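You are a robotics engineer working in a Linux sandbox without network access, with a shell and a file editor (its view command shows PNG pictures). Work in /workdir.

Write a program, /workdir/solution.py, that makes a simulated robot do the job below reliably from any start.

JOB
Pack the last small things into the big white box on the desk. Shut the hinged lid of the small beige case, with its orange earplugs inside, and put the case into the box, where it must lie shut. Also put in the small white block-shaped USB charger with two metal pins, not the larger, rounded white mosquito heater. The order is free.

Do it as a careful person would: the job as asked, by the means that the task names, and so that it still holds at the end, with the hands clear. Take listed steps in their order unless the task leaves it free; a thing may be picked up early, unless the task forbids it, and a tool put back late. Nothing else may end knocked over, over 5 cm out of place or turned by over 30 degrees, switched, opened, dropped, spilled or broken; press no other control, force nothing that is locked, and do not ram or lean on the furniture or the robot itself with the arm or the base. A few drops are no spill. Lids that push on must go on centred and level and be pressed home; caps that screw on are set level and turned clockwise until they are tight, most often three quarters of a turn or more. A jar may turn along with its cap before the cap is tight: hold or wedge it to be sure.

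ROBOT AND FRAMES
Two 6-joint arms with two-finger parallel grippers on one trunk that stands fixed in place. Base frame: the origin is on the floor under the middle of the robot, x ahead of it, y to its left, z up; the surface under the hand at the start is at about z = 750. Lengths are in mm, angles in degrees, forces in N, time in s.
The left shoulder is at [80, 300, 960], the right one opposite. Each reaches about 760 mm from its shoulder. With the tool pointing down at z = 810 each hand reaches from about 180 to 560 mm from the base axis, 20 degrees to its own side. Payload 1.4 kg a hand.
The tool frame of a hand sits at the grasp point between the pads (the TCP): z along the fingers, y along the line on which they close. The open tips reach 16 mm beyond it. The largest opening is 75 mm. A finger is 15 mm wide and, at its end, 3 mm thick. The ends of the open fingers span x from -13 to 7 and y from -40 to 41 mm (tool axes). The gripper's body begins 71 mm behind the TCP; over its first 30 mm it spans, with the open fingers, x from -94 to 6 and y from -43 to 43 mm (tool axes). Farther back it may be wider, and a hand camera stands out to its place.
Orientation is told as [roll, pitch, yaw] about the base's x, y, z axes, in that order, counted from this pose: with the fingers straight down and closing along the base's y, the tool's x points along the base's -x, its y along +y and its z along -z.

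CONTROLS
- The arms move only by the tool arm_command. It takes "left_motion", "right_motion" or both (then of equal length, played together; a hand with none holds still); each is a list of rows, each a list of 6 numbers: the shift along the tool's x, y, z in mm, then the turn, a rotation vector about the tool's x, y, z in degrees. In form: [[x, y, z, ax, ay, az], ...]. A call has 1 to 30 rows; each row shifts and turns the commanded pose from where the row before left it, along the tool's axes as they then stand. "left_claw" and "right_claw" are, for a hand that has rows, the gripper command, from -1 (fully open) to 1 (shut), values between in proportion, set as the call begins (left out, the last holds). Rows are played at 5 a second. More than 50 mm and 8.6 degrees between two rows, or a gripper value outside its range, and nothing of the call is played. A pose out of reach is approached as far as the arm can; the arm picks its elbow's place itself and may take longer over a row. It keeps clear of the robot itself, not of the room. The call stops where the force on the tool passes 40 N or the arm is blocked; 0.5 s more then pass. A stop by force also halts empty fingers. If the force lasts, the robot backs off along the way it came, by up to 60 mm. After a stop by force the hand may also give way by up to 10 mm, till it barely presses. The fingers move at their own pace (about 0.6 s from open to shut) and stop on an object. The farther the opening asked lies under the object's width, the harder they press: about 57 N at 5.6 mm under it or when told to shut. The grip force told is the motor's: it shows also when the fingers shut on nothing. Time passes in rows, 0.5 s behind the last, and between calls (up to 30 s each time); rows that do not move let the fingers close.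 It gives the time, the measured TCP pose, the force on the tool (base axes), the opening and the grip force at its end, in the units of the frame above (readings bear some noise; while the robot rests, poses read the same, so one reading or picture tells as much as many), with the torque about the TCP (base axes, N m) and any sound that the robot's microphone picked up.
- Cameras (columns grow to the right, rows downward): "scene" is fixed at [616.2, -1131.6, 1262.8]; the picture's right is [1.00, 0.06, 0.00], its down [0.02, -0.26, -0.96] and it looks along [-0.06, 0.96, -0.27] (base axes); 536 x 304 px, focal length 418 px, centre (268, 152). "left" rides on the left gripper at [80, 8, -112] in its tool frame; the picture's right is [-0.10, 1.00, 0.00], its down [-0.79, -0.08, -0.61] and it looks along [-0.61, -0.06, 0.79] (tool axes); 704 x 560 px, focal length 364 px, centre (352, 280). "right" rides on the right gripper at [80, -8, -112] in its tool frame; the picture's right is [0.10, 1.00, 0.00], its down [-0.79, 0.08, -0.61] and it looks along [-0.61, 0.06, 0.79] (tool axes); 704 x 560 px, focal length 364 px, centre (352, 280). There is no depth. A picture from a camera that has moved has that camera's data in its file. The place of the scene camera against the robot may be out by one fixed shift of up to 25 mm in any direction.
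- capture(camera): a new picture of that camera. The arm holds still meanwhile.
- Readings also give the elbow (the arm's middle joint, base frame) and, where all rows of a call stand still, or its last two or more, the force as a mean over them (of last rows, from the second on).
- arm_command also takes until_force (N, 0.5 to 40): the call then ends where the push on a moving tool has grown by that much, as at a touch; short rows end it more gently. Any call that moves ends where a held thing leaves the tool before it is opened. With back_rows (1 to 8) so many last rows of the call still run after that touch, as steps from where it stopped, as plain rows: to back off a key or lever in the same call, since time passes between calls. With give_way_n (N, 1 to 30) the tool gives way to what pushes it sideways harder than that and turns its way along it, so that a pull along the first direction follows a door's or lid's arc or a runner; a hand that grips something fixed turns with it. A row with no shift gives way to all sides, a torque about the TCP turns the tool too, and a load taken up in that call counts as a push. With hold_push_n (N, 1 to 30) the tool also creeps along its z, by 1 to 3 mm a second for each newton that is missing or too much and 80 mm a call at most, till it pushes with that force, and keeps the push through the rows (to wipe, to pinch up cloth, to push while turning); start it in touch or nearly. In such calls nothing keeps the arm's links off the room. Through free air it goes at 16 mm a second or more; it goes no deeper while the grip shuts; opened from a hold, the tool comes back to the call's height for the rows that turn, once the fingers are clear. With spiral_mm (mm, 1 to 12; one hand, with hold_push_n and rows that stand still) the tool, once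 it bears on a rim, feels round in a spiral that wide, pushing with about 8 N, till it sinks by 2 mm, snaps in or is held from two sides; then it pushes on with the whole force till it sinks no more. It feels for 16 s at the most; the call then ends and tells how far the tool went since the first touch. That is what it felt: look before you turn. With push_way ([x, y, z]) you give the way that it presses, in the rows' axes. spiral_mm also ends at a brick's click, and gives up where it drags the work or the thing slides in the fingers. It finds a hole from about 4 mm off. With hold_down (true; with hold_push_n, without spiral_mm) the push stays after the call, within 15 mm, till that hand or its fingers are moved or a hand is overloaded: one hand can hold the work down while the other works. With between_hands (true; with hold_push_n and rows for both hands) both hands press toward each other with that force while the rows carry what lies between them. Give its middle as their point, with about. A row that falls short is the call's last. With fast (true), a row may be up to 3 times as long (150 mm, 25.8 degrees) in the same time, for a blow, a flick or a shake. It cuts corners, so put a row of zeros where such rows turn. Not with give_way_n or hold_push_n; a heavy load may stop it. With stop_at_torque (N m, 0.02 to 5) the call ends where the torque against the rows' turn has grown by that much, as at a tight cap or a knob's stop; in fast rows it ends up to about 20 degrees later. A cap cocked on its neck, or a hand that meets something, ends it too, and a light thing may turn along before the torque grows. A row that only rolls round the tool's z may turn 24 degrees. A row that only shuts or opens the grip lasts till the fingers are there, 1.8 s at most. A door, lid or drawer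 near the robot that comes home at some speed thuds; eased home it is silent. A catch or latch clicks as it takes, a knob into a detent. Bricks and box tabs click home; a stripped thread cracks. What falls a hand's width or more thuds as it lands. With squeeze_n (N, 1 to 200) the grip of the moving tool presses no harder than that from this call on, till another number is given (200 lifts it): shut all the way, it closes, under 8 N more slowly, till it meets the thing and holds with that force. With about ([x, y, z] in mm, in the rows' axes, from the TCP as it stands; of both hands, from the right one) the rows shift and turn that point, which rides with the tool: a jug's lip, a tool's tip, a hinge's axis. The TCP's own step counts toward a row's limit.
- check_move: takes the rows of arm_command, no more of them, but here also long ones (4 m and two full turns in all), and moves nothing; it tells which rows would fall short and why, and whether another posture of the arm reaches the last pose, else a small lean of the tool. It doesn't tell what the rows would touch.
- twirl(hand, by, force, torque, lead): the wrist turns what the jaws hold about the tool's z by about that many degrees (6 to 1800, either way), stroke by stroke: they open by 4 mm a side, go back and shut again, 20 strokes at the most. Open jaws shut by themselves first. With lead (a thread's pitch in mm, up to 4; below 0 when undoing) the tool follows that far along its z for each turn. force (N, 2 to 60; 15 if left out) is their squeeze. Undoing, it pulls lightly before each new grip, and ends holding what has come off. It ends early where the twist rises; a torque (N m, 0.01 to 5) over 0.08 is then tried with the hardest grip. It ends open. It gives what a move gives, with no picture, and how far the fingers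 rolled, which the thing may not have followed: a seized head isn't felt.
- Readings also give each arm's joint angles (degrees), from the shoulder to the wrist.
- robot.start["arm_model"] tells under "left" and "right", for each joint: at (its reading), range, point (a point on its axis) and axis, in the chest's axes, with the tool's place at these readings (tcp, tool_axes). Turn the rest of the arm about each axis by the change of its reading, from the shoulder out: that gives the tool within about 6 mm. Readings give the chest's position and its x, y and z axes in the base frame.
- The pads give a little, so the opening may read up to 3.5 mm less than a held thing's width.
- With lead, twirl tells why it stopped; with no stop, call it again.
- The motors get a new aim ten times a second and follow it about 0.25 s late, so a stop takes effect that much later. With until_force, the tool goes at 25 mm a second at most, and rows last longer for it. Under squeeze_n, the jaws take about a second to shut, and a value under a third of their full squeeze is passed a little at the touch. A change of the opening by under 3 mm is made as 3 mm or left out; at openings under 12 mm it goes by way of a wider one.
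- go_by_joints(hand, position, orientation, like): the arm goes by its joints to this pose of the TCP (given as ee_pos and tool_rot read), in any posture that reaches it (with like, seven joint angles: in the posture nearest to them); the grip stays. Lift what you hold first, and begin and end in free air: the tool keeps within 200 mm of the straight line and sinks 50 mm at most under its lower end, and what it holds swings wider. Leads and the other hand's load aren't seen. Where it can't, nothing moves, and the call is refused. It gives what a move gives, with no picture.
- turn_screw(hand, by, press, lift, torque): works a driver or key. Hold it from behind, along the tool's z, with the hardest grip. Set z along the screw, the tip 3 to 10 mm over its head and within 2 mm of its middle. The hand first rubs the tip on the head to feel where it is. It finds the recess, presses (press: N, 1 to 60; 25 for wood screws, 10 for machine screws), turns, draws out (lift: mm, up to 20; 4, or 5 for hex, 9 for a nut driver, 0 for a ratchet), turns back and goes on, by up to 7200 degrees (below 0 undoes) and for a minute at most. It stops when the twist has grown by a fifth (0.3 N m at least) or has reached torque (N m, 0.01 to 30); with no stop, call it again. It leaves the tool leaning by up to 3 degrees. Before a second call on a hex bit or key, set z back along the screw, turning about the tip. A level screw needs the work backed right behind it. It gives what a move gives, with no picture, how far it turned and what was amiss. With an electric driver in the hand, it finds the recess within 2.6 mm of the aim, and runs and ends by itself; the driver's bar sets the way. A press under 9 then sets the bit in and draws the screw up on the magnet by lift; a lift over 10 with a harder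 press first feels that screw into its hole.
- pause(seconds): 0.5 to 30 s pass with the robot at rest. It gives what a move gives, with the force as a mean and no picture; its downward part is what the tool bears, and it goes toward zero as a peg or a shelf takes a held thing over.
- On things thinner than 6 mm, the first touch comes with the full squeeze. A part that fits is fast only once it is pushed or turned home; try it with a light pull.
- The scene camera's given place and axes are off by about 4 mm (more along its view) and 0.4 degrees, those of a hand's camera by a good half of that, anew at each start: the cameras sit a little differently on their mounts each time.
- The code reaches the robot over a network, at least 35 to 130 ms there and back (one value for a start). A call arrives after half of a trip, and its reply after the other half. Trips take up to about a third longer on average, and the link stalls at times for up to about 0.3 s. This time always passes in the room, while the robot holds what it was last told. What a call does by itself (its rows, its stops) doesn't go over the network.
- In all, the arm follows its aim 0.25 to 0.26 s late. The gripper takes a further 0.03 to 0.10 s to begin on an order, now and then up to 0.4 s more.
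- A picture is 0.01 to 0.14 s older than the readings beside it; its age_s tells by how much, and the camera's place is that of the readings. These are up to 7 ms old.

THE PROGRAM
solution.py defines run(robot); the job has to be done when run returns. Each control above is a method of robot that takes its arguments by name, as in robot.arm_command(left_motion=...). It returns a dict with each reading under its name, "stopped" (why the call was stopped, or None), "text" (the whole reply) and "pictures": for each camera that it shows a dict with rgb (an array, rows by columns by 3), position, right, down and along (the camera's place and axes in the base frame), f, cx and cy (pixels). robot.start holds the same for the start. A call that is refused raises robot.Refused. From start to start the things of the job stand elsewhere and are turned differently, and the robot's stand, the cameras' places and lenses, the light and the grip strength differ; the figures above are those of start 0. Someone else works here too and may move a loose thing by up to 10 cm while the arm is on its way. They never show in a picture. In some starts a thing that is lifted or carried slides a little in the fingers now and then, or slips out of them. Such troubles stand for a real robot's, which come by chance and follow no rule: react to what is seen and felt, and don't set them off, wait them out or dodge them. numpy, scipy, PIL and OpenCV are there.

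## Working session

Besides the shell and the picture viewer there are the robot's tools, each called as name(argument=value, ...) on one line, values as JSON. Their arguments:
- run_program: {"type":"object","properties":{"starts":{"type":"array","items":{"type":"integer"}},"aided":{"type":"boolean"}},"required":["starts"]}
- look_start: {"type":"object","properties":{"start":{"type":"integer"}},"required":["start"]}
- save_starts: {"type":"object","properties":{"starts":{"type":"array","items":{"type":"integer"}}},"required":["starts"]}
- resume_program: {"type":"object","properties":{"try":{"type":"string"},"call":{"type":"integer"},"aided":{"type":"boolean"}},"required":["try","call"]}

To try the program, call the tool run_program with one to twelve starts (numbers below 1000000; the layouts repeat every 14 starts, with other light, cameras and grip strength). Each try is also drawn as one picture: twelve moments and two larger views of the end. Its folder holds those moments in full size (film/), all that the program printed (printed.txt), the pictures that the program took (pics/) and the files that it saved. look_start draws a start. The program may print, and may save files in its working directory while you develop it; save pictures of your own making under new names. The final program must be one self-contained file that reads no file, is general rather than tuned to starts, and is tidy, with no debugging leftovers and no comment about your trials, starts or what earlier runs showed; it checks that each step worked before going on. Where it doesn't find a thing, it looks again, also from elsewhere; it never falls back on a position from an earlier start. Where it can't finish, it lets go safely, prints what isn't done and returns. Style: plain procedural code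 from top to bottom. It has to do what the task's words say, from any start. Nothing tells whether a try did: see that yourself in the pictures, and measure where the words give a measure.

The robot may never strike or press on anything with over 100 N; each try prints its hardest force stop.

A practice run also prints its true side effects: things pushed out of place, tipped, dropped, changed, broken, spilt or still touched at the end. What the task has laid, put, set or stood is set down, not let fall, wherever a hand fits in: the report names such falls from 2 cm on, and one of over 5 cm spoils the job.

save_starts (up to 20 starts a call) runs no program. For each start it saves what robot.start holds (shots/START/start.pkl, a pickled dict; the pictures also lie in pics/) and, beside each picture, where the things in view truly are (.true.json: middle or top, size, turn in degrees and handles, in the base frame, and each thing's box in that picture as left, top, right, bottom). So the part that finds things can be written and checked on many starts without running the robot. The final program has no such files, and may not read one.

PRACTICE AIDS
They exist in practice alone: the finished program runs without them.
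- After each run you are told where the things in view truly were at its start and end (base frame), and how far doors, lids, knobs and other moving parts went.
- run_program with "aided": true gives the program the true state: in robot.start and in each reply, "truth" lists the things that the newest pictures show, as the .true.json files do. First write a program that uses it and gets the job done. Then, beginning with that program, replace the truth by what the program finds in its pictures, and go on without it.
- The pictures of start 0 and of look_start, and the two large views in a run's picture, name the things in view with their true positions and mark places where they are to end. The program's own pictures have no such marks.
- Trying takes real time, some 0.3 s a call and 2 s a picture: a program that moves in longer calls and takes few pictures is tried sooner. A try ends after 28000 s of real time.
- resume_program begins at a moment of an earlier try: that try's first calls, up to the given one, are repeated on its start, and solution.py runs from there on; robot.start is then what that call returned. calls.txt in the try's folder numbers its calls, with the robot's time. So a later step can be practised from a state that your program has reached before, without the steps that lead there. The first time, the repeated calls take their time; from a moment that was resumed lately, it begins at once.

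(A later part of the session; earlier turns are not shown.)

```bash
cd /workdir && f(){ grep -v "follow\|settle\|  box\|  cost\|travel\|  spot" $1 | sed 's/box 736[^ ]* y-9. t0//; s/F \[[^]]*\]//' | cut -c1-190; }; f runs/048_start2/log.txt | awk '/DROPPED case/{n++} n>=3' | head -90
```

```text
DROPPED case
   >85 t166 [510.  -94.2 861.8]  w 0.0 0.1  lid 0 case 509,-81,770 y-51 t86  charger 493,-130,763 y-54 t90  
  blob [490. -79.] [('upase', 0.88, 0.66), ('upase', 0.88, 0.64), ('upase', 0.84, 0.64), ('caase', 0.67, 0.33)]
  blob [ 470. -132.] [('upger', 0.81, 0.66), ('upger', 0.79, 0.66), ('chger', 0.81, 0.62), ('chger', 0.79, 0.62)]
   @86 LOOK True {'case': ('upri', array([489.7, -79.4, 218.7,   0. ,  -6.3]), 0.66), 'charger': ('upri', array([ 475.4, -142.4,   19.8,    0. ,    0. ]), 0.66)}
 grip plan 180.0 20.0 0.0 10.0 7.2 15.0
 grip plan 180 35 22 0 7.2 16.0
 grip plan 180 35 22 0 7.2 16.0
   >87 t171 [484.3 -84.8 844.1]  w 74.5 0.0  lid 0 case 509,-81,770 y-51 t86  charger 493,-130,763 y-54 t90  
  blob [493. -75.] [('upase', 0.93, 0.64), ('caase', 0.82, 0.61), ('caase', 0.83, 0.55), ('caase', 0.78, 0.53)]
   @88 LOOK False {'case': ('upri', array([488.6, -82.5, 216.6,  -0. ,   2. ]), 0.64)}
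 still there [-1.2 -3.1 -2.2  0.   8.4] 0.57
 grip plan 180 35 22 0 7.2 16.0
   >89 t174 [485.  -84.3 817.7]  w 74.5 0.1  lid 0 case 509,-81,770 y-51 t86  charger 493,-130,763 y-54 t90  
   >90 t175 [485.4 -83.7 786.4]  w 74.5 0.1  lid 0 case 509,-81,770 y-51 t86  charger 493,-130,763 y-54 t90  
   >91 t177 [485.6 -83.5 784.5]  w 56.1 31.0  lid -0 case 508,-81,770 y-51 t86  charger 493,-130,763 y-54 t90  
   >92 t179 [485.6 -83.5 784.5]  w 56.1 30.7  lid -0 case 509,-81,771 y-51 t86  charger 493,-130,763 y-54 t90  
   >93 t181 [483.  -84.8 842.3]  w 56.1 31.6  lid -0 case 505,-82,826 y-51 t86  charger 493,-130,763 y-54 t90  
 slide 0.14 0.092
 place [-66. -81.   0.] 12.0
   >94 t185 [ 421.6 -165.4  851.2]  w 56.1 30.8  lid -0 case 441,-174,846 y-44 t131  charger 493,-130,763 y-54 t90  
   >95 t187 [ 419.6 -165.7  793.5]  w 56.1 31.2  lid -0 case 440,-174,788 y-44 t131  charger 493,-130,763 y-54 t90  
   >96 t188 [ 417.1 -167.9  791.9]  w 75.1 0.1  lid -0 case 460,-153,764 y-55 t180  charger 494,-129,763 y-67 t90  
   >97 t190 [ 415.8 -168.2  851. ]  w 75.1 0.0  lid -0 case 460,-153,764 y-55 t180  charger 494,-129,763 y-67 t90  
   >98 t193 [ 420.5 -148.2  865.3]  w 0.0 0.1  lid -0 case 460,-153,764 y-55 t180  charger 494,-129,763 y-67 t90  
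  blob [ 448. -153.] [('caase', 0.73, 0.26), ('caase', 0.55, 0.19), ('caase', 0.57, 0.17), ('caase', 0.58, 0.16)]
  blob [ 475. -139.] [('chger', 0.78, 0.79), ('chger', 0.78, 0.79), ('chger', 0.75, 0.79), ('upger', 0.76, 0.6)]
   @99 LOOK True {'charger': ('char', array([ 472.1, -140.4,  112.5,   -0. ,    0.4]), 0.79)}
   >100 t196 [ 423.2 -227.9  963.1]  w 0.0 0.0  lid -0 case 460,-153,764 y-55 t180  charger 494,-129,763 y-67 t90  
  blob [ 448. -154.] [('caase', 0.58, 0.39), ('caase', 0.55, 0.38), ('caase', 0.71, 0.23), ('caase', 0.57, 0.23)]
  blob [ 473. -140.] [('chger', 0.88, 0.78), ('chger', 0.85, 0.78), ('chger', 0.82, 0.78), ('upger', 0.84, 0.61)]
   @101 LOOK True {'charger': ('char', array([ 472.3, -140.7,  112.7,   -0. ,    0.1]), 0.78)}
   >102 t199 [ 436.6 -177.   942.2]  w 0.0 0.1  lid -0 case 460,-153,764 y-55 t180  charger 494,-129,763 y-67 t90  
  blob [ 449. -151.] [('caase', 0.56, 0.46), ('caase', 0.63, 0.21), ('caase', 0.63, 0.21), ('caase', 0.57, 0.2)]
  blob [ 470. -139.] [('chger', 0.87, 0.93), ('chger', 0.78, 0.93), ('chger', 0.88, 0.91), ('taase', 0.66, 0.34)]
   @103 LOOK False {'charger': ('char', array([ 469.6, -139.6,  112.6,    0. ,   -0. ]), 0.93)}
   >104 t204 [ 404.1 -170.8  944.1]  w 0.0 0.1  lid -0 case 460,-153,764 y-55 t180  charger 494,-129,763 y-67 t90  
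  blob [ 444. -152.] [('caase', 0.73, 0.38), ('caase', 0.79, 0.33), ('caase', 0.79, 0.32), ('caase', 0.56, 0.23)]
  blob [ 473. -138.] [('chger', 0.8, 0.65), ('upase', 0.55, 0.35), ('chger', 0.78, 0.31), ('chger', 0.79, 0.3)]
   @105 LOOK True {'charger': ('char', array([ 472.1, -140.2,  112. ,    0. ,    0. ]), 0.65)}
   >106 t208 [ 380.7 -100.1  978.1]  w 0.0 0.0  lid -0 case 460,-153,764 y-55 t180  charger 494,-129,763 y-67 t90  
  blob [ 445. -151.] [('caase', 0.56, 0.46), ('caase', 0.7, 0.29), ('caase', 0.55, 0.28), ('caase', 0.77, 0.25)]
  blob [ 451. -151.] [('caase', 0.72, 0.39), ('caase', 0.79, 0.37), ('taase', 0.6, 0.3), ('caase', 0.66, 0.28)]
  blob [ 473. -140.] [('chger', 0.79, 0.69), ('chger', 0.78, 0.69), ('chger', 0.76, 0.68), ('upger', 0.73, 0.47)]
   @107 LOOK True {'charger': ('char', array([ 472.4, -140.8,  111.3,    0. ,    0. ]), 0.69)}
   >108 t211 [379.4  48.3 968.1]  w 0.0 0.0  lid -0 case 460,-153,764 y-55 t180  charger 494,-129,763 y-67 t90  
   @109 LOOK True {}
   >110 t214 [440.2  22.7 968.6]  w 0.0 0.0  lid -0 case 460,-153,764 y-55 t180  charger 494,-129,763 y-67 t90  
   @111 LOOK True {}
   >112 t218 [ 378.4 -330.2  978.7]  w 0.0 0.0  lid -0 case 460,-153,764 y-55 t180  charger 494,-129,763 y-67 t90  
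  blob [ 444. -152.] [('caase', 0.72, 0.29), ('caase', 0.56, 0.25), ('caase', 0.56, 0.2), ('caase', 0.58, 0.2)]
  blob [ 541. -497.] [('chger', 0.88, 0.65), ('chger', 0.86, 0.64), ('chger', 0.84, 0.61), ('upger', 0.81, 0.53)]
  blob [ 470. -142.] [('chger', 0.76, 0.64), ('chger', 0.72, 0.64), ('chger', 0.77, 0.62), ('upger', 0.71, 0.39)]
   @113 LOOK True {'charger': ('char', array([ 538.8, -498.4,   73.2,    0. ,   -0.1]), 0.65)}
   >114 t222 [ 299.3 -150.8  954.7]  w 0.0 0.1  lid -0 case 460,-153,764 y-55 t180  charger 494,-129,763 y-67 t90  
  blob [ 529. -418.] []
   @115 LOOK True {}
   >116 t225 [ 449.1 -118.3  998.1]  w 0.0 0.0  lid -0 case 460,-153,764 y-55 t180  charger 494,-129,763 y-67 t90  
  blob [ 522. -210.] []
  blob [ 559. -405.] []
   @117 LOOK True {}
   >118 t227 [440.1  11.7 988.5]  w 0.0 0.1  lid -0 case 460,-153,764 y-55 t180  charger 494,-129,763 y-67 t90  
   @119 LOOK True {}
   >120 t230 [497.4 -59.1 990.1]  w 0.0 0.1  lid -0 case 460,-153,764 y-55 t180  charger 494,-129,763 y-67 t90  
  blob [ 442. -151.] [('caase', 0.61, 0.22), ('caase', 0.57, 0.2), ('caase', 0.56, 0.18), ('caase', 0.6, 0.16)]
  blob [ 569. -413.] [('caase', 0.62, 0.46), ('caase', 0.55, 0.4), ('caase', 0.58, 0.33), ('caase', 0.59, 0.0)]
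  blob [ 561. -412.] [('caase', 0.58, 0.45), ('caase', 0.57, 0.45), ('caase', 0.6, 0.37), ('chger', 0.63, 0.35)]
  blob [ 447. -154.] [('caase', 0.66, 0.49), ('caase', 0.63, 0.43), ('caase', 0.69, 0.35), ('upase', 0.63, 0.34)]
  blob [ 561. -412.] [('chger', 0.57, 0.33), ('chger', 0.57, 0.33), ('chger', 0.58, 0.3)]
  blob [ 470. -146.] [('chger', 0.65, 0.93), ('upger', 0.64, 0.53), ('taase', 0.57, 0.29), ('chger', 0.68, 0.26)]
   @121 LOOK True {'charger': ('char', array([ 469.7, -141.3,  111.9,    0. ,    2.7]), 0.93)}
   >122 t235 [498.8 -90.  979.2]  w 0.0 0.1  lid -0 case 460,-153,764 y-55 t180  charger 494,-129,763 y-67 t90  
   @123 LOOK True {}
   >124 t239 [ 478.3 -199.5  989.2]  w 0.0 0.1  lid -0 case 460,-153,764 y-55 t180  charger 494,-129,763 y-67 t90  
  blob [ 446. -153.] [('caase', 0.57, 0.38), ('caase', 0.67, 0.28), ('caase', 0.73, 0.26), ('caase', 0.55, 0.25)]
  blob [ 472. -140.] [('chger', 0.83, 0.81), ('chger', 0.81, 0.81), ('chger', 0.77, 0.81), ('taase', 0.66, 0.44)]
   @125 LOOK True {'charger': ('char', array([ 471.5, -141.4,  112.6,    0. ,    0.1]), 0.81)}
   >126 t243 [ 449.3 -300.3  989.5]  w 0.0 0.1  lid -0 case 460,-153,764 y-55 t180  charger 494,-129,763 y-67 t90  
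  blob [ 442. -153.] [('caase', 0.57, 0.27), ('caase', 0.58, 0.24), ('taase', 0.57, 0.21), ('taase', 0.56, 0.21)]
  blob [ 472. -137.] [('chger', 0.81, 0.76), ('chger', 0.81, 0.76), ('chger', 0.81, 0.76), ('upger', 0.74, 0.56)]
   @127 LOOK True {'charger': ('char', array([ 471.3, -139.8,  112. ,    0. ,    0.2]), 0.76)}
   >128 t247 [ 399.4 -220.7 1001.9]  w 0.0 0.0  lid -0 case 460,-153,764 y-55 t180  charger 494,-129,763 y-67 t90  
  blob [ 443. -151.] [('caase', 0.78, 0.37), ('caase', 0.8, 0.35), ('caase', 0.74, 0.33), ('caase', 0.56, 0.24)]
  blob [ 521. -280.] []
  blob [ 543. -469.] [('upger', 0.8, 0.55), ('chger', 0.86, 0.53), ('chger', 0.82, 0.52), ('upger', 0.79, 0.45)]
  blob [ 545. -466.] [('chger', 0.7, 0.53), ('chger', 0.75, 0.52), ('upger', 0.73, 0.48), ('upger', 0.73, 0.47)]
  blob [ 470. -139.] [('chger', 0.78, 0.64), ('chger', 0.74, 0.64), ('chger', 0.77, 0.62), ('upase', 0.58, 0.4)]
  blob [ 476. -136.] [('chger', 0.57, 0.64), ('chger', 0.56, 0.64), ('upger', 0.57, 0.33), ('upger', 0.57, 0.31)]
   @129 LOOK True {'charger': ('char', array([ 471.6, -139.5,  112.3,    0. ,    0. ]), 0.64)}
   >130 t253 [637.9 -59.  957.2]  w 0.0 0.1  lid -0 case 460,-153,764 y-55 t180  charger 494,-129,763 y-67 t90  
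```

```bash
cd /workdir && grep -h "LOOK.*'case'" runs/048_start[01]/log.txt | sed "s/'charger'.*)), //; s/np.//g" | cut -c1-150 | awk 'NR%1==0' | tail -42; grep -h "slide" runs/048_*/log.txt | sort | head -8
```

```text
   @10 LOOK True {'charger': ('char', array([ 498.8, -185.2,   91.3,    0. ,   -0. ]), 0.96), 'case': ('case', array([483.4,  -2.5,  91.6,  20.3,  -0.
   @12 LOOK True {'charger': ('char', array([ 500.4, -184.1,   91.4,    0. ,   -0. ]), 1.0), 'case': ('case', array([479.9,   4. ,   0.1, 100.2,   0. 
   @14 LOOK True {'case': ('case', array([479.5,   3.7,  -0.1,  99.6,   0. ]), 0.99), 'charger': ('char', array([ 499.9, -183.9,   91.7,    0. ,   -0.
   @16 LOOK True {'case': ('case', array([476. ,   1.5,   1. , 101. ,   0.2]), 0.88)}
   @18 LOOK True {'case': ('case', array([473.9,   3.3,   0.3,  99. ,   2.6]), 0.96)}
   @20 LOOK True {'case': ('case', array([476.4,   2.1,   0.1,  99.2,   1.3]), 0.93)}
   @29 LOOK True {'case': ('case', array([467. ,   3.7,  -6.5,  56.6,   0.5]), 0.82)}
   @31 LOOK True {'case': ('case', array([466.1,   2. ,  -6.2,  56.9,   1.4]), 0.72)}
   @43 LOOK True {'case': ('case', array([467. ,   2.7, 172.7,   0.2,  -0.1]), 0.91)}
   @57 LOOK True {'charger': ('char', array([ 494.5, -168.3,   88.5,    0. ,    0. ]), 1.0), 'case': ('case', array([500.3, -83.6,  62.1,   0.9,  -3.1
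   @59 LOOK True {'case': ('case', array([500.3, -83.6,  61.4,   1.2,  -3.7]), 0.83)}
   @61 LOOK True {'case': ('case', array([498.4, -87.2,  60.9,  -7.4,   1.1]), 0.82)}
   @74 LOOK True {'case': ('case', array([496.3, -37.3, 165.7,  -1.4,  -0.2]), 0.7)}
   @87 LOOK True {'case': ('case', array([ 428. , -136.5,  152.7,   -3. ,   -0.6]), 0.78), 'charger': ('upri', array([ 497.3, -166.2,   81.5,   -0. , 
   @89 LOOK True {'charger': ('char', array([ 495.7, -170.7,   81.5,    0. ,    0.7]), 0.96), 'case': ('case', array([ 426.1, -136.5,  153.1,   -1. , 
   @4 LOOK True {'case': ('case', array([526.3,  46.5, 180.7,  80. ,  -0. ]), 0.96)}
   @12 LOOK True {'charger': ('char', array([ 496. , -141. ,   91.4,    0. ,    0.2]), 1.0), 'case': ('case', array([477.1,  48.2,   0.1, 100.9,   0.1
   @14 LOOK True {'case': ('case', array([475.9,  47.5,  -0.2, 100.2,   0.2]), 1.0), 'charger': ('char', array([ 495. , -140. ,   91.1,   -0. ,    0.1
   @16 LOOK True {'case': ('case', array([474. ,  46.8,   0.4, 103.2,   0.1]), 0.77)}
   @18 LOOK True {'case': ('case', array([473.2,  46.8,  -0.4,  99.2,   2.5]), 0.97)}
   @20 LOOK True {'case': ('case', array([476.7,  44.4,  -0.5,  99.2,   2. ]), 0.91)}
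   @31 LOOK True {'case': ('case', array([472.5,  46.7,  -1.7,  52. ,   1.1]), 0.89)}
   @33 LOOK True {'case': ('case', array([471.7,  44.6,  -1.3,  51.7,   2.7]), 0.92), 'charger': ('char', array([ 496.7, -145.3,   91. ,    0. ,    0.
   @42 LOOK True {'case': ('case', array([473.8,  46.1, 178.2,   0.5,   0.2]), 0.97)}
   @44 LOOK True {'case': ('case', array([476. ,  45.6, 178.4,  -1.6,   0.1]), 0.67)}
   @55 LOOK True {'case': ('case', array([488.6,  44.7,  11.8,   0.8,   0.2]), 0.94)}
   @57 LOOK True {'case': ('case', array([485.6,  44.3,  11.5,  -0.9,   0.8]), 0.92)}
   @68 LOOK True {'case': ('upri', array([544.3, -43. , 240.6,   0. ,  -0. ]), 0.76)}
   @70 LOOK True {'case': ('upri', array([541.6, -45. ,  61.1,   0. ,   0.6]), 0.84)}
   @81 LOOK True {'charger': ('char', array([ 495.8, -139.7,   90.8,    0. ,    0.3]), 1.0), 'case': ('case', array([ 441. , -170.2,  240.3,    3.5,  
   @94 LOOK True {'case': ('case', array([448.3, -39.4,  59.9,   1.7,  -3.5]), 0.81)}
   @96 LOOK True {'case': ('case', array([449.9, -40.2,  58.9,  -3. ,  -1.9]), 0.8)}
   @108 LOOK True {'case': ('case', array([542.6, -42.1,   6.1,   0.3,  -1.9]), 0.81)}
   @110 LOOK True {'case': ('case', array([542.8, -40.6,   6.3,  -3.2,  -1.9]), 0.81)}
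 slide 0.14 0.092
 slide 0.15 0.099
 slide 0.17 0.101
 slide 0.26 0.072
 slide 0.27 0.100
 slide 0.42 0.095
 slide 0.46 0.064
 slide 0.46 0.112
```

```bash
cd /workdir && ls && wc -l src/*.py && cat build.py && cat x15.py
```

```text
base.py
build.py
data.py
dev.py
ed.py
exp.py
fit0.png
fit11.png
fit13.png
fit2.png
fit3.png
fit4.png
fit5.png
fit7.png
fit9.png
fits.pkl
lg.sh
m.png
m_scene.png
mont.py
old
opt1.py
pics
pk.py
pl.sh
poses.py
reg.py
runs
shots
sm.py
solution.py
src
start0
summ.py
t1.py
t10.py
t11.py
t12.py
t13.py
t14.py
t15.py
t16.py
t17.py
t18.py
t19.py
t2.py
t20.py
t21.py
t22.py
t23.py
t24.py
t25.py
t26.py
t27.py
t28.py
t29.py
t3.py
t30.py
t31.py
t32.py
t33.py
t34.py
t35.py
t36.py
t37.py
t38.py
t39.py
t4.py
t40.py
t41.py
t42.py
t43.py
t44.py
t45.py
t46.py
t47.py
t5.py
t6.py
t7.py
t8.py
t9.py
things.pkl
vis.py
vis2.py
x1.py
x10.py
x11.py
x12.py
x13.py
x14.py
x15.py
x2.py
x3.py
x4.py
x5.py
x6.py
x7.py
x8.py
x9.py
   38 src/debug.py
  161 src/p1_geometry.py
  241 src/p2_box.py
  193 src/p3_things.py
  287 src/p4_motion.py
  431 src/p5_task.py
 1351 total
import sys,re
from dev import source
s=source()
if len(sys.argv)>1 and sys.argv[1]=='final':
    s=''.join(l for l in s.splitlines(True) if not l.rstrip().endswith('#D'))
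else:
    s+=open('/workdir/src/debug.py').read()
    for f in sys.argv[1:]: s+=open(f).read()
open('/workdir/solution.py','w').write(s)
compile(s,'solution.py','exec')

job = main
def main(robot):
    global sight_rim
    rng = np.random.default_rng(int(robot.start["pictures"]["scene"]["rgb"].astype(int).sum()))
    left = dict(DROPS); real = sight_rim
    def sight_rim(arm, spot):
        name = arm["taken"][0]
        if not left[name]: return real(arm, spot)
        left[name] -= 1
        foot, h, _ = near_wall(arm)
        for _ in range(200):
            edge = rng.random() < EDGE
            q, ok = solve(arm, foot + [rng.uniform(-150, -65), rng.uniform(-90, 70), rng.uniform(*((50, 70) if edge else (80, 170)))],
                          tool_axes(rng.uniform(-20, 60), rng.uniform(-35, -15) if edge else rng.uniform(0, 70), rng.uniform(-20, 20)))
            if ok and q[2] > 40 and clearance(arm, q, 70) > 12: break
        travel(arm, q); set_grip(arm, grip_width(arm) + 8); set_grip(arm, 0); rest(arm, 1.0)
        t = [t for t in arm["reply"]["truth"] if ("beige" if name == "case" else "usb charger") in t["name"]]
        print("DROPPED", name, [(np.round(k["centre"]), round(k["tilt"])) for k in t]); log("DROPPED", name)
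        return False
    job(robot)
DROPS = {"case": 3, "charger": 1}
EDGE = 0.5
```

```bash
cd /workdir && cat src/p5_task.py
```

```text
# ---------------------------------------------------------------- shutting the lid

def still_there(arm, name, thing):
    """A last look from above a thing. Gives its best known state, or None if it has moved."""
    view = look(arm)
    seen = view["things"].get(name)
    if seen is None or seen["score"] < 0.8:
        seen = fit_thing(view, camera_of(arm, view), thing["shape"], thing["state"])
    change = seen["state"] - thing["state"]
    log(" still there", np.round(change, 1), np.round(seen["score"], 2))  #D
    if seen["score"] < 0.3 or np.linalg.norm(change[:2]) > 10 or abs(wrap(change[2], 180)) > 12:
        return None
    arm["things"][name] = seen if seen["score"] > 0.8 and seen["shape"] == thing["shape"] else thing
    return arm["things"][name]


def plan_lid(arm, case):
    """A path of the shut fingertips that comes down behind the lid and follows it round its hinge.

    An upright lid is only tipped over, by its top, as the light case slides away from a push
    lower down. Fingers that overhang it would press on its edge and jam it, so they lean along
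    the hinge or away from the lid where the arm can reach that.
    """
    origin, axes = on_desk(case["state"][:3])
    lid = max(case["state"][3], 0)
    last, radius = (52, 35) if lid > 72 else (0, 28)
    angles = np.radians(np.r_[lid, np.linspace(lid, last, int((lid - last) / 14) + 2)])
    above = np.r_[np.interp(lid, [30, 90], [22, 30]), [11] * (len(angles) - 1)]
    arc = np.c_[above * np.sin(angles) - radius * np.cos(angles), 0 * angles,
                above * np.cos(angles) + radius * np.sin(angles)]
    arc[0, 2] = max(arc[0, 2], arc[1, 2])
    tips = (HINGE + arc) @ axes.T + origin + np.clip(case["state"][4], -3, 3) * UP
    tips = np.r_[[np.r_[tips[0, :2], DESK + 85]], tips]
    turns, leans, rolls = np.mgrid[-180:180:15, 10:41:10, -15:16:15].reshape(3, -1)
    R = tool_axes(case["state"][2] + turns, leans, rolls)[:, None]
    q, reached = solve(arm, tips - R @ FINGERTIP, R)
    overhang = np.degrees(np.arcsin(R[:, 0, :, 2] @ axes[:, 0]))
    cost = (np.maximum(overhang, 0) / 5 * (lid > 60) + leans / 20 + np.abs(rolls) / 15
            + np.maximum(45 - q[..., 2].min(1), 0) / 10)
    cost[~reached.all(1) | (clearance(arm, q, 0, "case").min(1) < 8)] = np.inf
    best = cost.argmin()
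    log(" lid plan", turns[best], leans[best], rolls[best], np.round(overhang[best]), np.round(cost[best], 1), np.round(q[best][:, 2].min()))  #D
    return (q[best], last) if cost[best] < 7.5 else None


def push_lid(arm, case, plan):
    """One stroke on the lid. Where that lays the lid down, it is pressed till its catch clicks."""
    path, last = plan
    if not (travel(arm, path[0], 0) and settle(arm, 4) and still_there(arm, "case", case)):
        return
    arm["clicked"] = False
    if play(arm, path[1:2], step=12.0) and settle(arm, 3.5) and follow(arm, path[2:], 8.0) and last == 0:
        p, R = true_chain(arm, path[-1], arm["cal"])[:2]
        for q in solve(arm, p - np.outer([6, 12, 20, 30], UP), R, path[-1])[0]:
            if arm["clicked"] or not play(arm, [q], step=8.0):
                break
    lift_clear(arm, 50)
    arm["things"]["case"] = dict(case, state=np.r_[case["state"][:3], last, 0])


# ---------------------------------------------------------------- picking up

def plan_grip(arm, thing, rough=False):
    """Joint angles from above a thing down to a grip across it, and the width of that grip.

    The hand leans as it will in the box, so that the thing arrives there level, and takes the
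    case ahead of its middle, so that it comes to lie nearer the robot than the fingers do.
    A rough grip, which only serves to shift the thing on the desk or lay it flat, may also be askew.
    """
    size, state, name = SIZES[thing["shape"]], thing["state"], thing["shape"].split()[-1]
    sides = [0, 180] if (thing["shape"] == "charger" and not rough) or state[3] > SHUT else [0, 180, 90, -90]
    twists, aheads = ([0, -22, 22], [0, -9]) if rough else ([0], [AHEAD * (name == "case")])
    options = np.meshgrid(sides, [50, 41, 35, 28, 20, 10, 0, -10, -20], twists, aheads)
    turns, leans, twists, aheads = np.reshape(options, (4, -1))
    crosswise, on_edge = turns % 180 != 0, thing["shape"] in ON_EDGE
    over_pins = crosswise & (thing["shape"] == "charger")
    widths = np.where(crosswise, size[0] + PIN_LENGTH * over_pins, size[1])
    R = tool_axes(state[2] + turns + twists, leans)[:, None]
    pads = (np.r_[state[:2], DESK + np.clip(state[4], -4, 5) + size[2] - 4.5 - 2 * (state[3] > SHUT)]
            + aheads[:, None] * turn(UP, state[2] + turns)[..., 0])
    q, reached = solve(arm, pads[:, None] + np.outer([58, 32, 16, 0], UP) - R @ PAD, R)
    gaps = np.array([clearance(arm, path, min(width + 26, 75), name).min() for path, width in zip(q, widths)])
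    cost = (np.abs(leans - (25 if rough and not on_edge else 50)) / 10 + crosswise * (8 if on_edge else 1.5)
            + np.maximum(16 - gaps, 0) / 1.5 + 5 * over_pins + np.abs(twists) / 4 + np.abs(aheads) / 3)
    cost[~reached.all(1) | (gaps < (4 if rough else 11))] = np.inf
    best = cost.argmin()
    log(" grip plan", turns[best], leans[best], twists[best], aheads[best], np.round(cost[best], 1), np.round(gaps[best]))  #D
    return (q[best], widths[best]) if np.isfinite(cost[best]) else None


def holds(arm):
    return arm["load"] is not None and grip_width(arm) > 15 and arm["reply"][arm["hand"] + "_grip_force"] > 5


def has_slid(arm, view):
    """Whether the load's markings have left their place in the picture since it was gripped.

    That is heeded three times at most, and a blank face tells nothing.
    """
    pixels = project(view, view["mount"], arm["load"])
    (left, top), (right, bottom) = np.int32(pixels.min(0) + np.ptp(pixels, axis=0) * [[0.25, 0.15], [0.75, 0.7]])
    then, now = (cv2.GaussianBlur(seen["light"], (0, 0), 1) - cv2.GaussianBlur(seen["light"], (0, 0), 4)
                 for seen in (arm["as gripped"], view))
    markings = then[top:bottom, left:right]
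    match = cv2.matchTemplate(now[top - 12:bottom + 12, left - 6:right + 6], markings, cv2.TM_CCOEFF_NORMED).max()
    log(" slide %.2f %.3f" % (match, markings.std()))  #D
    slid = match < 0.45 and markings.std() > 0.04 and arm["slides"] < 3
    arm["slides"] += slid
    return slid


def pick_up(arm, name, thing, rough=False):
    """Grips a thing and lifts it. Tells whether it is held."""
    plan = plan_grip(arm, thing, rough)
    if plan is None or not travel(arm, plan[0][0], min(plan[1] + 26, 75)):
        return False
    thing = still_there(arm, name, thing)
    plan = thing and plan_grip(arm, thing, rough)
    if plan is None:
        return False
    path, width = plan
    if not (travel(arm, path[1], min(width + 26, 75), name) and settle(arm)
            and play(arm, path[2:], step=10.0) and settle(arm)):
        lift_clear(arm)
        return False
    set_grip(arm, 0, squeeze_n=35)
    set_grip(arm, 0)
    p, R = hand_pose(arm)
    origin, axes = on_desk(thing["state"][:3])
    size = np.add(SIZES[thing["shape"]], [2 * PIN_LENGTH * (thing["shape"] == "charger"), 0, 0])
    block = np.mgrid[-0.5:0.6:0.5, -0.5:0.6:0.5, 0:2].reshape(3, -1).T * size
    arm["load"], arm["taken"] = (block @ axes.T + origin + thing["state"][4] * UP - p) @ R, (name, thing, path)
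    if not (holds(arm) and (rough or abs(grip_width(arm) + 1.5 - width) < 7)):
        release(arm)
        return False
    del arm["things"][name]
    arm["as gripped"] = snap(arm)
    if play(arm, path[-2::-1], step=15.0) and holds(arm) and not has_slid(arm, snap(arm)):
        return True
    set_down(arm)
    return False


def release(arm):
    set_grip(arm, min(grip_width(arm) + 20, 75))
    arm["load"] = None
    lift_clear(arm)


def free_place(arm, thing, path, least):
    """The way down to the nearest roomy place on the desk, at least so far from where a thing lay, and the shift.

    For a case that stood on its edge the hand's lean changes, so that it comes to lie flat.
    """
    foot, heading, _ = near_wall(arm)
    p, R = true_chain(arm, path, arm["cal"])[:2]
    if thing["shape"] in ON_EDGE and grip_width(arm) > 30:
        lean = -np.degrees(np.arcsin(R[-1, 2, 0]))
        R = R @ turn((0, 1, 0), lean - (-15 if lean > 17 else 50))
        p = p + (DESK - p[-1, 2] - (arm["load"] @ R[-1, 2]).min()) * UP
    places = foot + np.mgrid[-170:-109:30, -150:61:30, :1].reshape(3, -1).T @ turn(UP, heading).T
    shifts = np.r_[np.zeros((1, 3)), places - on_desk(thing["state"][:3])[0]]
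    paths, reached = solve(arm, p + shifts[:, None], R, path)
    room, distance = clearance(arm, paths[:, :3], 75).min(1), np.linalg.norm(shifts, axis=1)
    best = (distance + 300 * (distance < least) + 30 * np.maximum(20 - room, 0) + 1e5 * ~reached.all(1)).argmin()
    log(" place", np.round(shifts[best]), np.round(room[best]))  #D
    return paths[best], shifts[best]


def set_down(arm, least=0):
    """Sets what the hand holds back on the desk, at least so far from where it lay.

    What has slipped out is noted as lying under the hand, so that it is sought there first.
    """
    for _ in range(5):
        if arm["load"] is None:
            return
        name, thing, path = arm["taken"]
        if not holds(arm):
            arm["things"][name] = dict(thing, state=np.r_[hand_pose(arm)[0][:2], thing["state"][2:]])
            arm["load"], arm["fell"] = None, True
            return
        path, shift = free_place(arm, thing, path, least)
        if travel(arm, path[0]):
            settle(arm)
            play(arm, path[1:], step=10.0)
            release(arm)
            arm["things"][name] = dict(thing, state=thing["state"] + np.r_[shift[:2], 0, 0, 0])
        else:
            lift_clear(arm, 30)


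def shift_to_middle(arm, name, thing):
    """Moves a thing that lies awkwardly toward the open desk before the box."""
    if pick_up(arm, name, thing, rough=True):
        set_down(arm, 40)


# ---------------------------------------------------------------- setting down in the box

def near_wall(arm):
    """The middle of the foot of the wall that faces the robot, its inward heading and its length."""
    box = arm["boxes"][-1]
    k = int(np.round(wrap(-box[2]) / 90)) % 4
    heading = wrap(box[2] + 90 * k)
    return on_desk(box)[0] - turn(UP, heading)[:, 0] * BOX[k % 2] / 2, heading, BOX[1 - k % 2]


def way_in(spot):
    """Joint angles from over the rim down to the spot: the shoulder lowers the hand and the wrist keeps its lean."""
    return spot + np.outer([14, 11.5, 9, 7, 5, 3.5, 2.2, 1, 0], [0, -1, 0, 1, 0, 0])


def load_foot(arm, q):
    """The middle of the underside of the load."""
    p, R = true_chain(arm, q, arm["cal"])[:2]
    return p + R @ arm["load"][::2].mean(0)


def plan_spot(arm, lane, width, margin):
    """Joint angles that bring the load low in the box, a lane's distance from the wall on the arm's side.

    The hand dips in with the near wall between its body and its camera; the margin is for its
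    front part. Where reach is to spare, the elbow bends more and the margin grows.
    """
    foot, heading, length = near_wall(arm)
    frame = turn(UP, heading)
    along = arm["side"] * (length / 2 - lane)
    front = np.r_[spheres_of(arm, width)[:, 2] > -95, [False] * 5]

    def limits(x):
        q, spare = x[:6], x[6]
        gaps = sphere_gaps(arm, way_in(q)[4:], width).min(0) - np.where(front, margin + spare, 7)
        slant = 100 * true_chain(arm, q, arm["cal"])[1][2, 1]
        depth, _, drop = (load_foot(arm, q) - foot) @ frame - [55, along, CONTENTS]
        return np.r_[gaps, depth, drop, 14 - slant, 14 + slant]

    def cost(x):
        _, aside, drop = (load_foot(arm, x[:6]) - foot) @ frame - [0, along, CONTENTS]
        return (drop ** 2 / 16 + aside ** 2 / 2 - 0.45 * x[2] - 0.5 * x[6]) / 20

    def improve(x):
        bounds = np.clip(x[:6, None] + [-9, 9], arm["range"][:, :1], arm["range"][:, 1:])
        return minimize(cost, x, method="SLSQP", bounds=[*bounds, (0, 4)],
                        constraints={"type": "ineq", "fun": limits}, options={"maxiter": 40, "ftol": 1e-3}).x

    leans, depths, heights = np.mgrid[42:63:4, 60:100:6, 50:85:8].reshape(3, -1)
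    asides = np.full(len(leans), arm["side"] * (length / 2 - max(lane, 75)))
    seeds = solve(arm, foot + np.c_[depths, asides, heights] @ frame.T, tool_axes(heading, leans))[0]
    seeds = sorted(np.c_[seeds, 0 * leans], key=lambda x: load_foot(arm, x[:6])[2] - 4 * min(limits(x).min(), 0))
    for x in sorted((improve(improve(seed)) for seed in seeds[:3]), key=cost):
        log("  spot", np.round(load_foot(arm, x[:6])), np.round(x), np.round(limits(x).min(), 1))  #D
        if (limits(x).min() > -1 and load_foot(arm, x[:6])[2] < HIGHEST_RELEASE - 3
                and clearance(arm, way_in(x[:6]), width).min() > 2):
            return x[:6]
    return None


def sight_rim(arm, spot):
    """Measures the box afresh from a little way before the spot and from right above it.

    Tells whether it was seen there, standing about where it was thought to be. A load that
    has slid in the fingers is not taken over the box, but set down to be gripped anew.
    """
    (foot, heading, _), seen = near_wall(arm), False
    p, R = true_chain(arm, way_in(spot)[0], arm["cal"])[:2]
    frame = turn(UP, heading)
    before = solve(arm, p + frame @ [-100, 0, 45], turn(frame[:, 1], 6) @ R, spot)[0]
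    for q in (before, way_in(spot)[0] + [0, -2, 0, 2, 0, 0]):
        if not (travel(arm, q) and rest(arm, 1.0) and holds(arm)):
            return False
        view = look(arm)
        seen = seen or view["box seen"]
        if q is before and has_slid(arm, view):
            set_down(arm)
        if not holds(arm) or np.linalg.norm(near_wall(arm)[0] - foot) > 20:
            return False
    return seen


def lower_in(arm, spot, width):
    """Lowers the load from over the rim to the spot and lets go, unless the hand is held up too high."""
    path = way_in(spot)
    heights = true_chain(arm, path, arm["cal"])[0][:, 2]
    log(" entry", np.round(true_chain(arm, path[[0, 4, 8]], arm["cal"])[0]).tolist(), np.round(clearance(arm, path, width)), np.round(spot))  #D
    free = follow(arm, path[1:], 5.0)
    if rest(arm, 1.0) and free and holds(arm) and hand_pose(arm)[0][2] > heights[-1] + 4:
        follow(arm, path[-1:], 5.0)
        rest(arm, 1.0)
    height = hand_pose(arm)[0][2]
    log(" down", free, np.round(hand_pose(arm)[0], 1), np.round(clearance(arm, joints(arm), width), 1))  #D
    arrived = not holds(arm) or (height < heights[-1] + 15 and load_foot(arm, joints(arm))[2] < HIGHEST_RELEASE)
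    if arrived:
        set_grip(arm, width)
        arm["load"] = None
    for _ in range(3):
        if follow(arm, path[heights > hand_pose(arm)[0][2] + 5][::-1], 8.0):
            break
    return arrived


def put_in_box(arm, lane):
    """Carries the load into the box and sets it down. Tells whether it left the hand in there."""
    width, margin = min(grip_width(arm) + 9, 75), 8
    for _ in range(5):
        spot = plan_spot(arm, lane, width, margin) if holds(arm) else None
        if spot is None:
            break
        spot = plan_spot(arm, lane, width, margin) if sight_rim(arm, spot) else None
        if spot is not None and travel(arm, way_in(spot)[0]) and rest(arm, 1.0) and holds(arm):
            if lower_in(arm, spot, width):
                return True
            margin += 4
    return False


def peek(arm, lane, earlier=None):
    """The floor of the box as seen from above a lane, as a map of colours with 2 mm to the pixel."""
    foot, heading, length = near_wall(arm)
    if earlier and earlier["stand"] == len(arm["boxes"]):
        q = earlier["q"]
    else:
        target = foot + turn(UP, heading) @ [85, arm["side"] * (length / 2 - lane), CONTENTS]
        q = aim_camera(arm, target, 300, heading - 120 * arm["side"], 0)
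    if q is None or not travel(arm, q, 0):
        return None
    view = look(arm)
    origin, axes = on_desk(arm["boxes"][-1])
    half = BOX / 2 - 8
    grid = np.mgrid[-half[0]:half[0]:2, -half[1]:half[1]:2, 20:21][..., 0].transpose(1, 2, 0)
    pixels = project(view, camera_of(arm, view), grid @ axes.T + origin)
    colours = sample(cv2.GaussianBlur(view["rgb"], (0, 0), 1.5), pixels)
    return {"q": q, "stand": len(arm["boxes"]), "colours": np.log(colours + 10),
            "shown": sample(view["free"], pixels) > 0.99}


def news_in_box(arm, lane, before):
    """The areas (mm2) of what has come into the box since an earlier peek, and of what is orange in that.

    Both are zero where the two peeks differ by more than one thing can account for.
    """
    after = peek(arm, lane, before)
    if before is None or after is None:
        return 0, 0
    shown = before["shown"] & after["shown"]
    olds = [np.roll(before["colours"], shift, (0, 1)) for shift in np.mgrid[-4:5, -4:5].reshape(2, -1).T]
    olds = [old + np.median((after["colours"] - old)[shown], axis=0) for old in olds]
    old, window = min(olds, key=lambda old: np.abs(after["colours"] - old)[shown].sum()), np.ones((5, 5), np.uint8)
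    change = np.maximum(after["colours"] - cv2.dilate(old, window), cv2.erode(old, window) - after["colours"]).max(-1)
    new = cv2.morphologyEx(np.uint8(change * shown > 0.1), cv2.MORPH_OPEN, window[:3, :3]) > 0
    redness = after["colours"][..., 0] - after["colours"][..., 1]
    orange = new & (redness > np.median(redness[shown]) + 0.4)
    log(" news", 4 * new.sum(), 4 * orange.sum())  #D
    PEEKS.append((before, after, new))  #D
    return (4 * new.sum(), 4 * orange.sum()) if 4 * new.sum() < 8000 else (0, 0)


# ---------------------------------------------------------------- the job

def park(arm):
    """Puts down whatever the hand holds and takes it back to where it began."""
    set_down(arm)
    for _ in range(3):
        if travel(arm, arm["home"], None if holds(arm) else 75):
            break
        lift_clear(arm)


def fetch(arm, helper, name):
    """The other hand brings a thing that the packing hand cannot see or get at. Tells whether it found it."""
    park(arm)
    helper["things"], helper["fell"] = dict(arm["things"]), arm["fell"]
    thing = examine(helper, name) if len(helper["views"]) >= 5 or survey(helper) else None
    if thing:
        shift_to_middle(helper, name, thing)
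        arm["things"][name] = helper["things"].get(name, thing)
    park(helper)
    return thing is not None


def pack(arm, helper, name):
    """Gets one thing into the box, trying again after whatever goes wrong. Gives what is amiss, or None."""
    before, heading, presses, carried, placed = peek(arm, LANES[name]), None, 0, False, False
    for _ in range(14):
        if holds(arm) or holds(helper):
            break
        thing = examine(arm, name, heading)
        if thing is None:
            new, orange = news_in_box(arm, LANES[name], before) if carried else (0, 0)
            if placed or new > 400:
                return "the case lies open in the box" if name == "case" and orange > 150 else None
            if not fetch(arm, helper, name):
                return f"the {name} was not found"
            continue
        to_shut = name == "case" and (thing["state"][3] > SHUT or (not arm["clicked"] and presses < 2))
        plan = plan_lid(arm, thing) if to_shut else plan_grip(arm, thing)
        if plan is None or thing["shape"] in ON_EDGE:
            if plan_grip(arm, thing, rough=True):
                shift_to_middle(arm, name, thing)
            else:
                fetch(arm, helper, name)
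        elif to_shut:
            presses += thing["state"][3] <= SHUT
            push_lid(arm, thing, plan)
            heading = bearing(arm, thing["state"])
            heading += wrap(thing["state"][2] + 90 - heading, 180)
        elif pick_up(arm, name, thing):
            carried, placed = True, put_in_box(arm, LANES[name])
            set_down(arm)
            new, orange = news_in_box(arm, LANES[name], before) if placed else (0, 0)
            if new > 400 and name not in arm["things"]:
                return "the case lies open in the box" if name == "case" and orange > 150 else None
    return f"the {name} is not in the box"


def run(robot):
    """The right hand packs; the left one only fetches what the right one cannot get at."""
    arm, helper = new_arm(robot, "right"), new_arm(robot, "left")
    amiss = {name: f"the {name} is not in the box" for name in LANES}
    try:
        if survey(arm):
            for name in LANES:
                amiss[name] = pack(arm, helper, name)
        else:
            amiss["box"] = "the box was not found"
    except robot.Refused as refusal:
        amiss["refusal"] = f"the robot refused a move ({refusal})"
    park(helper)
    park(arm)
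    faults = [fault for fault in amiss.values() if fault]
    print("Not done: " + "; ".join(faults) if faults else "The charger and the shut case are in the box.")
```

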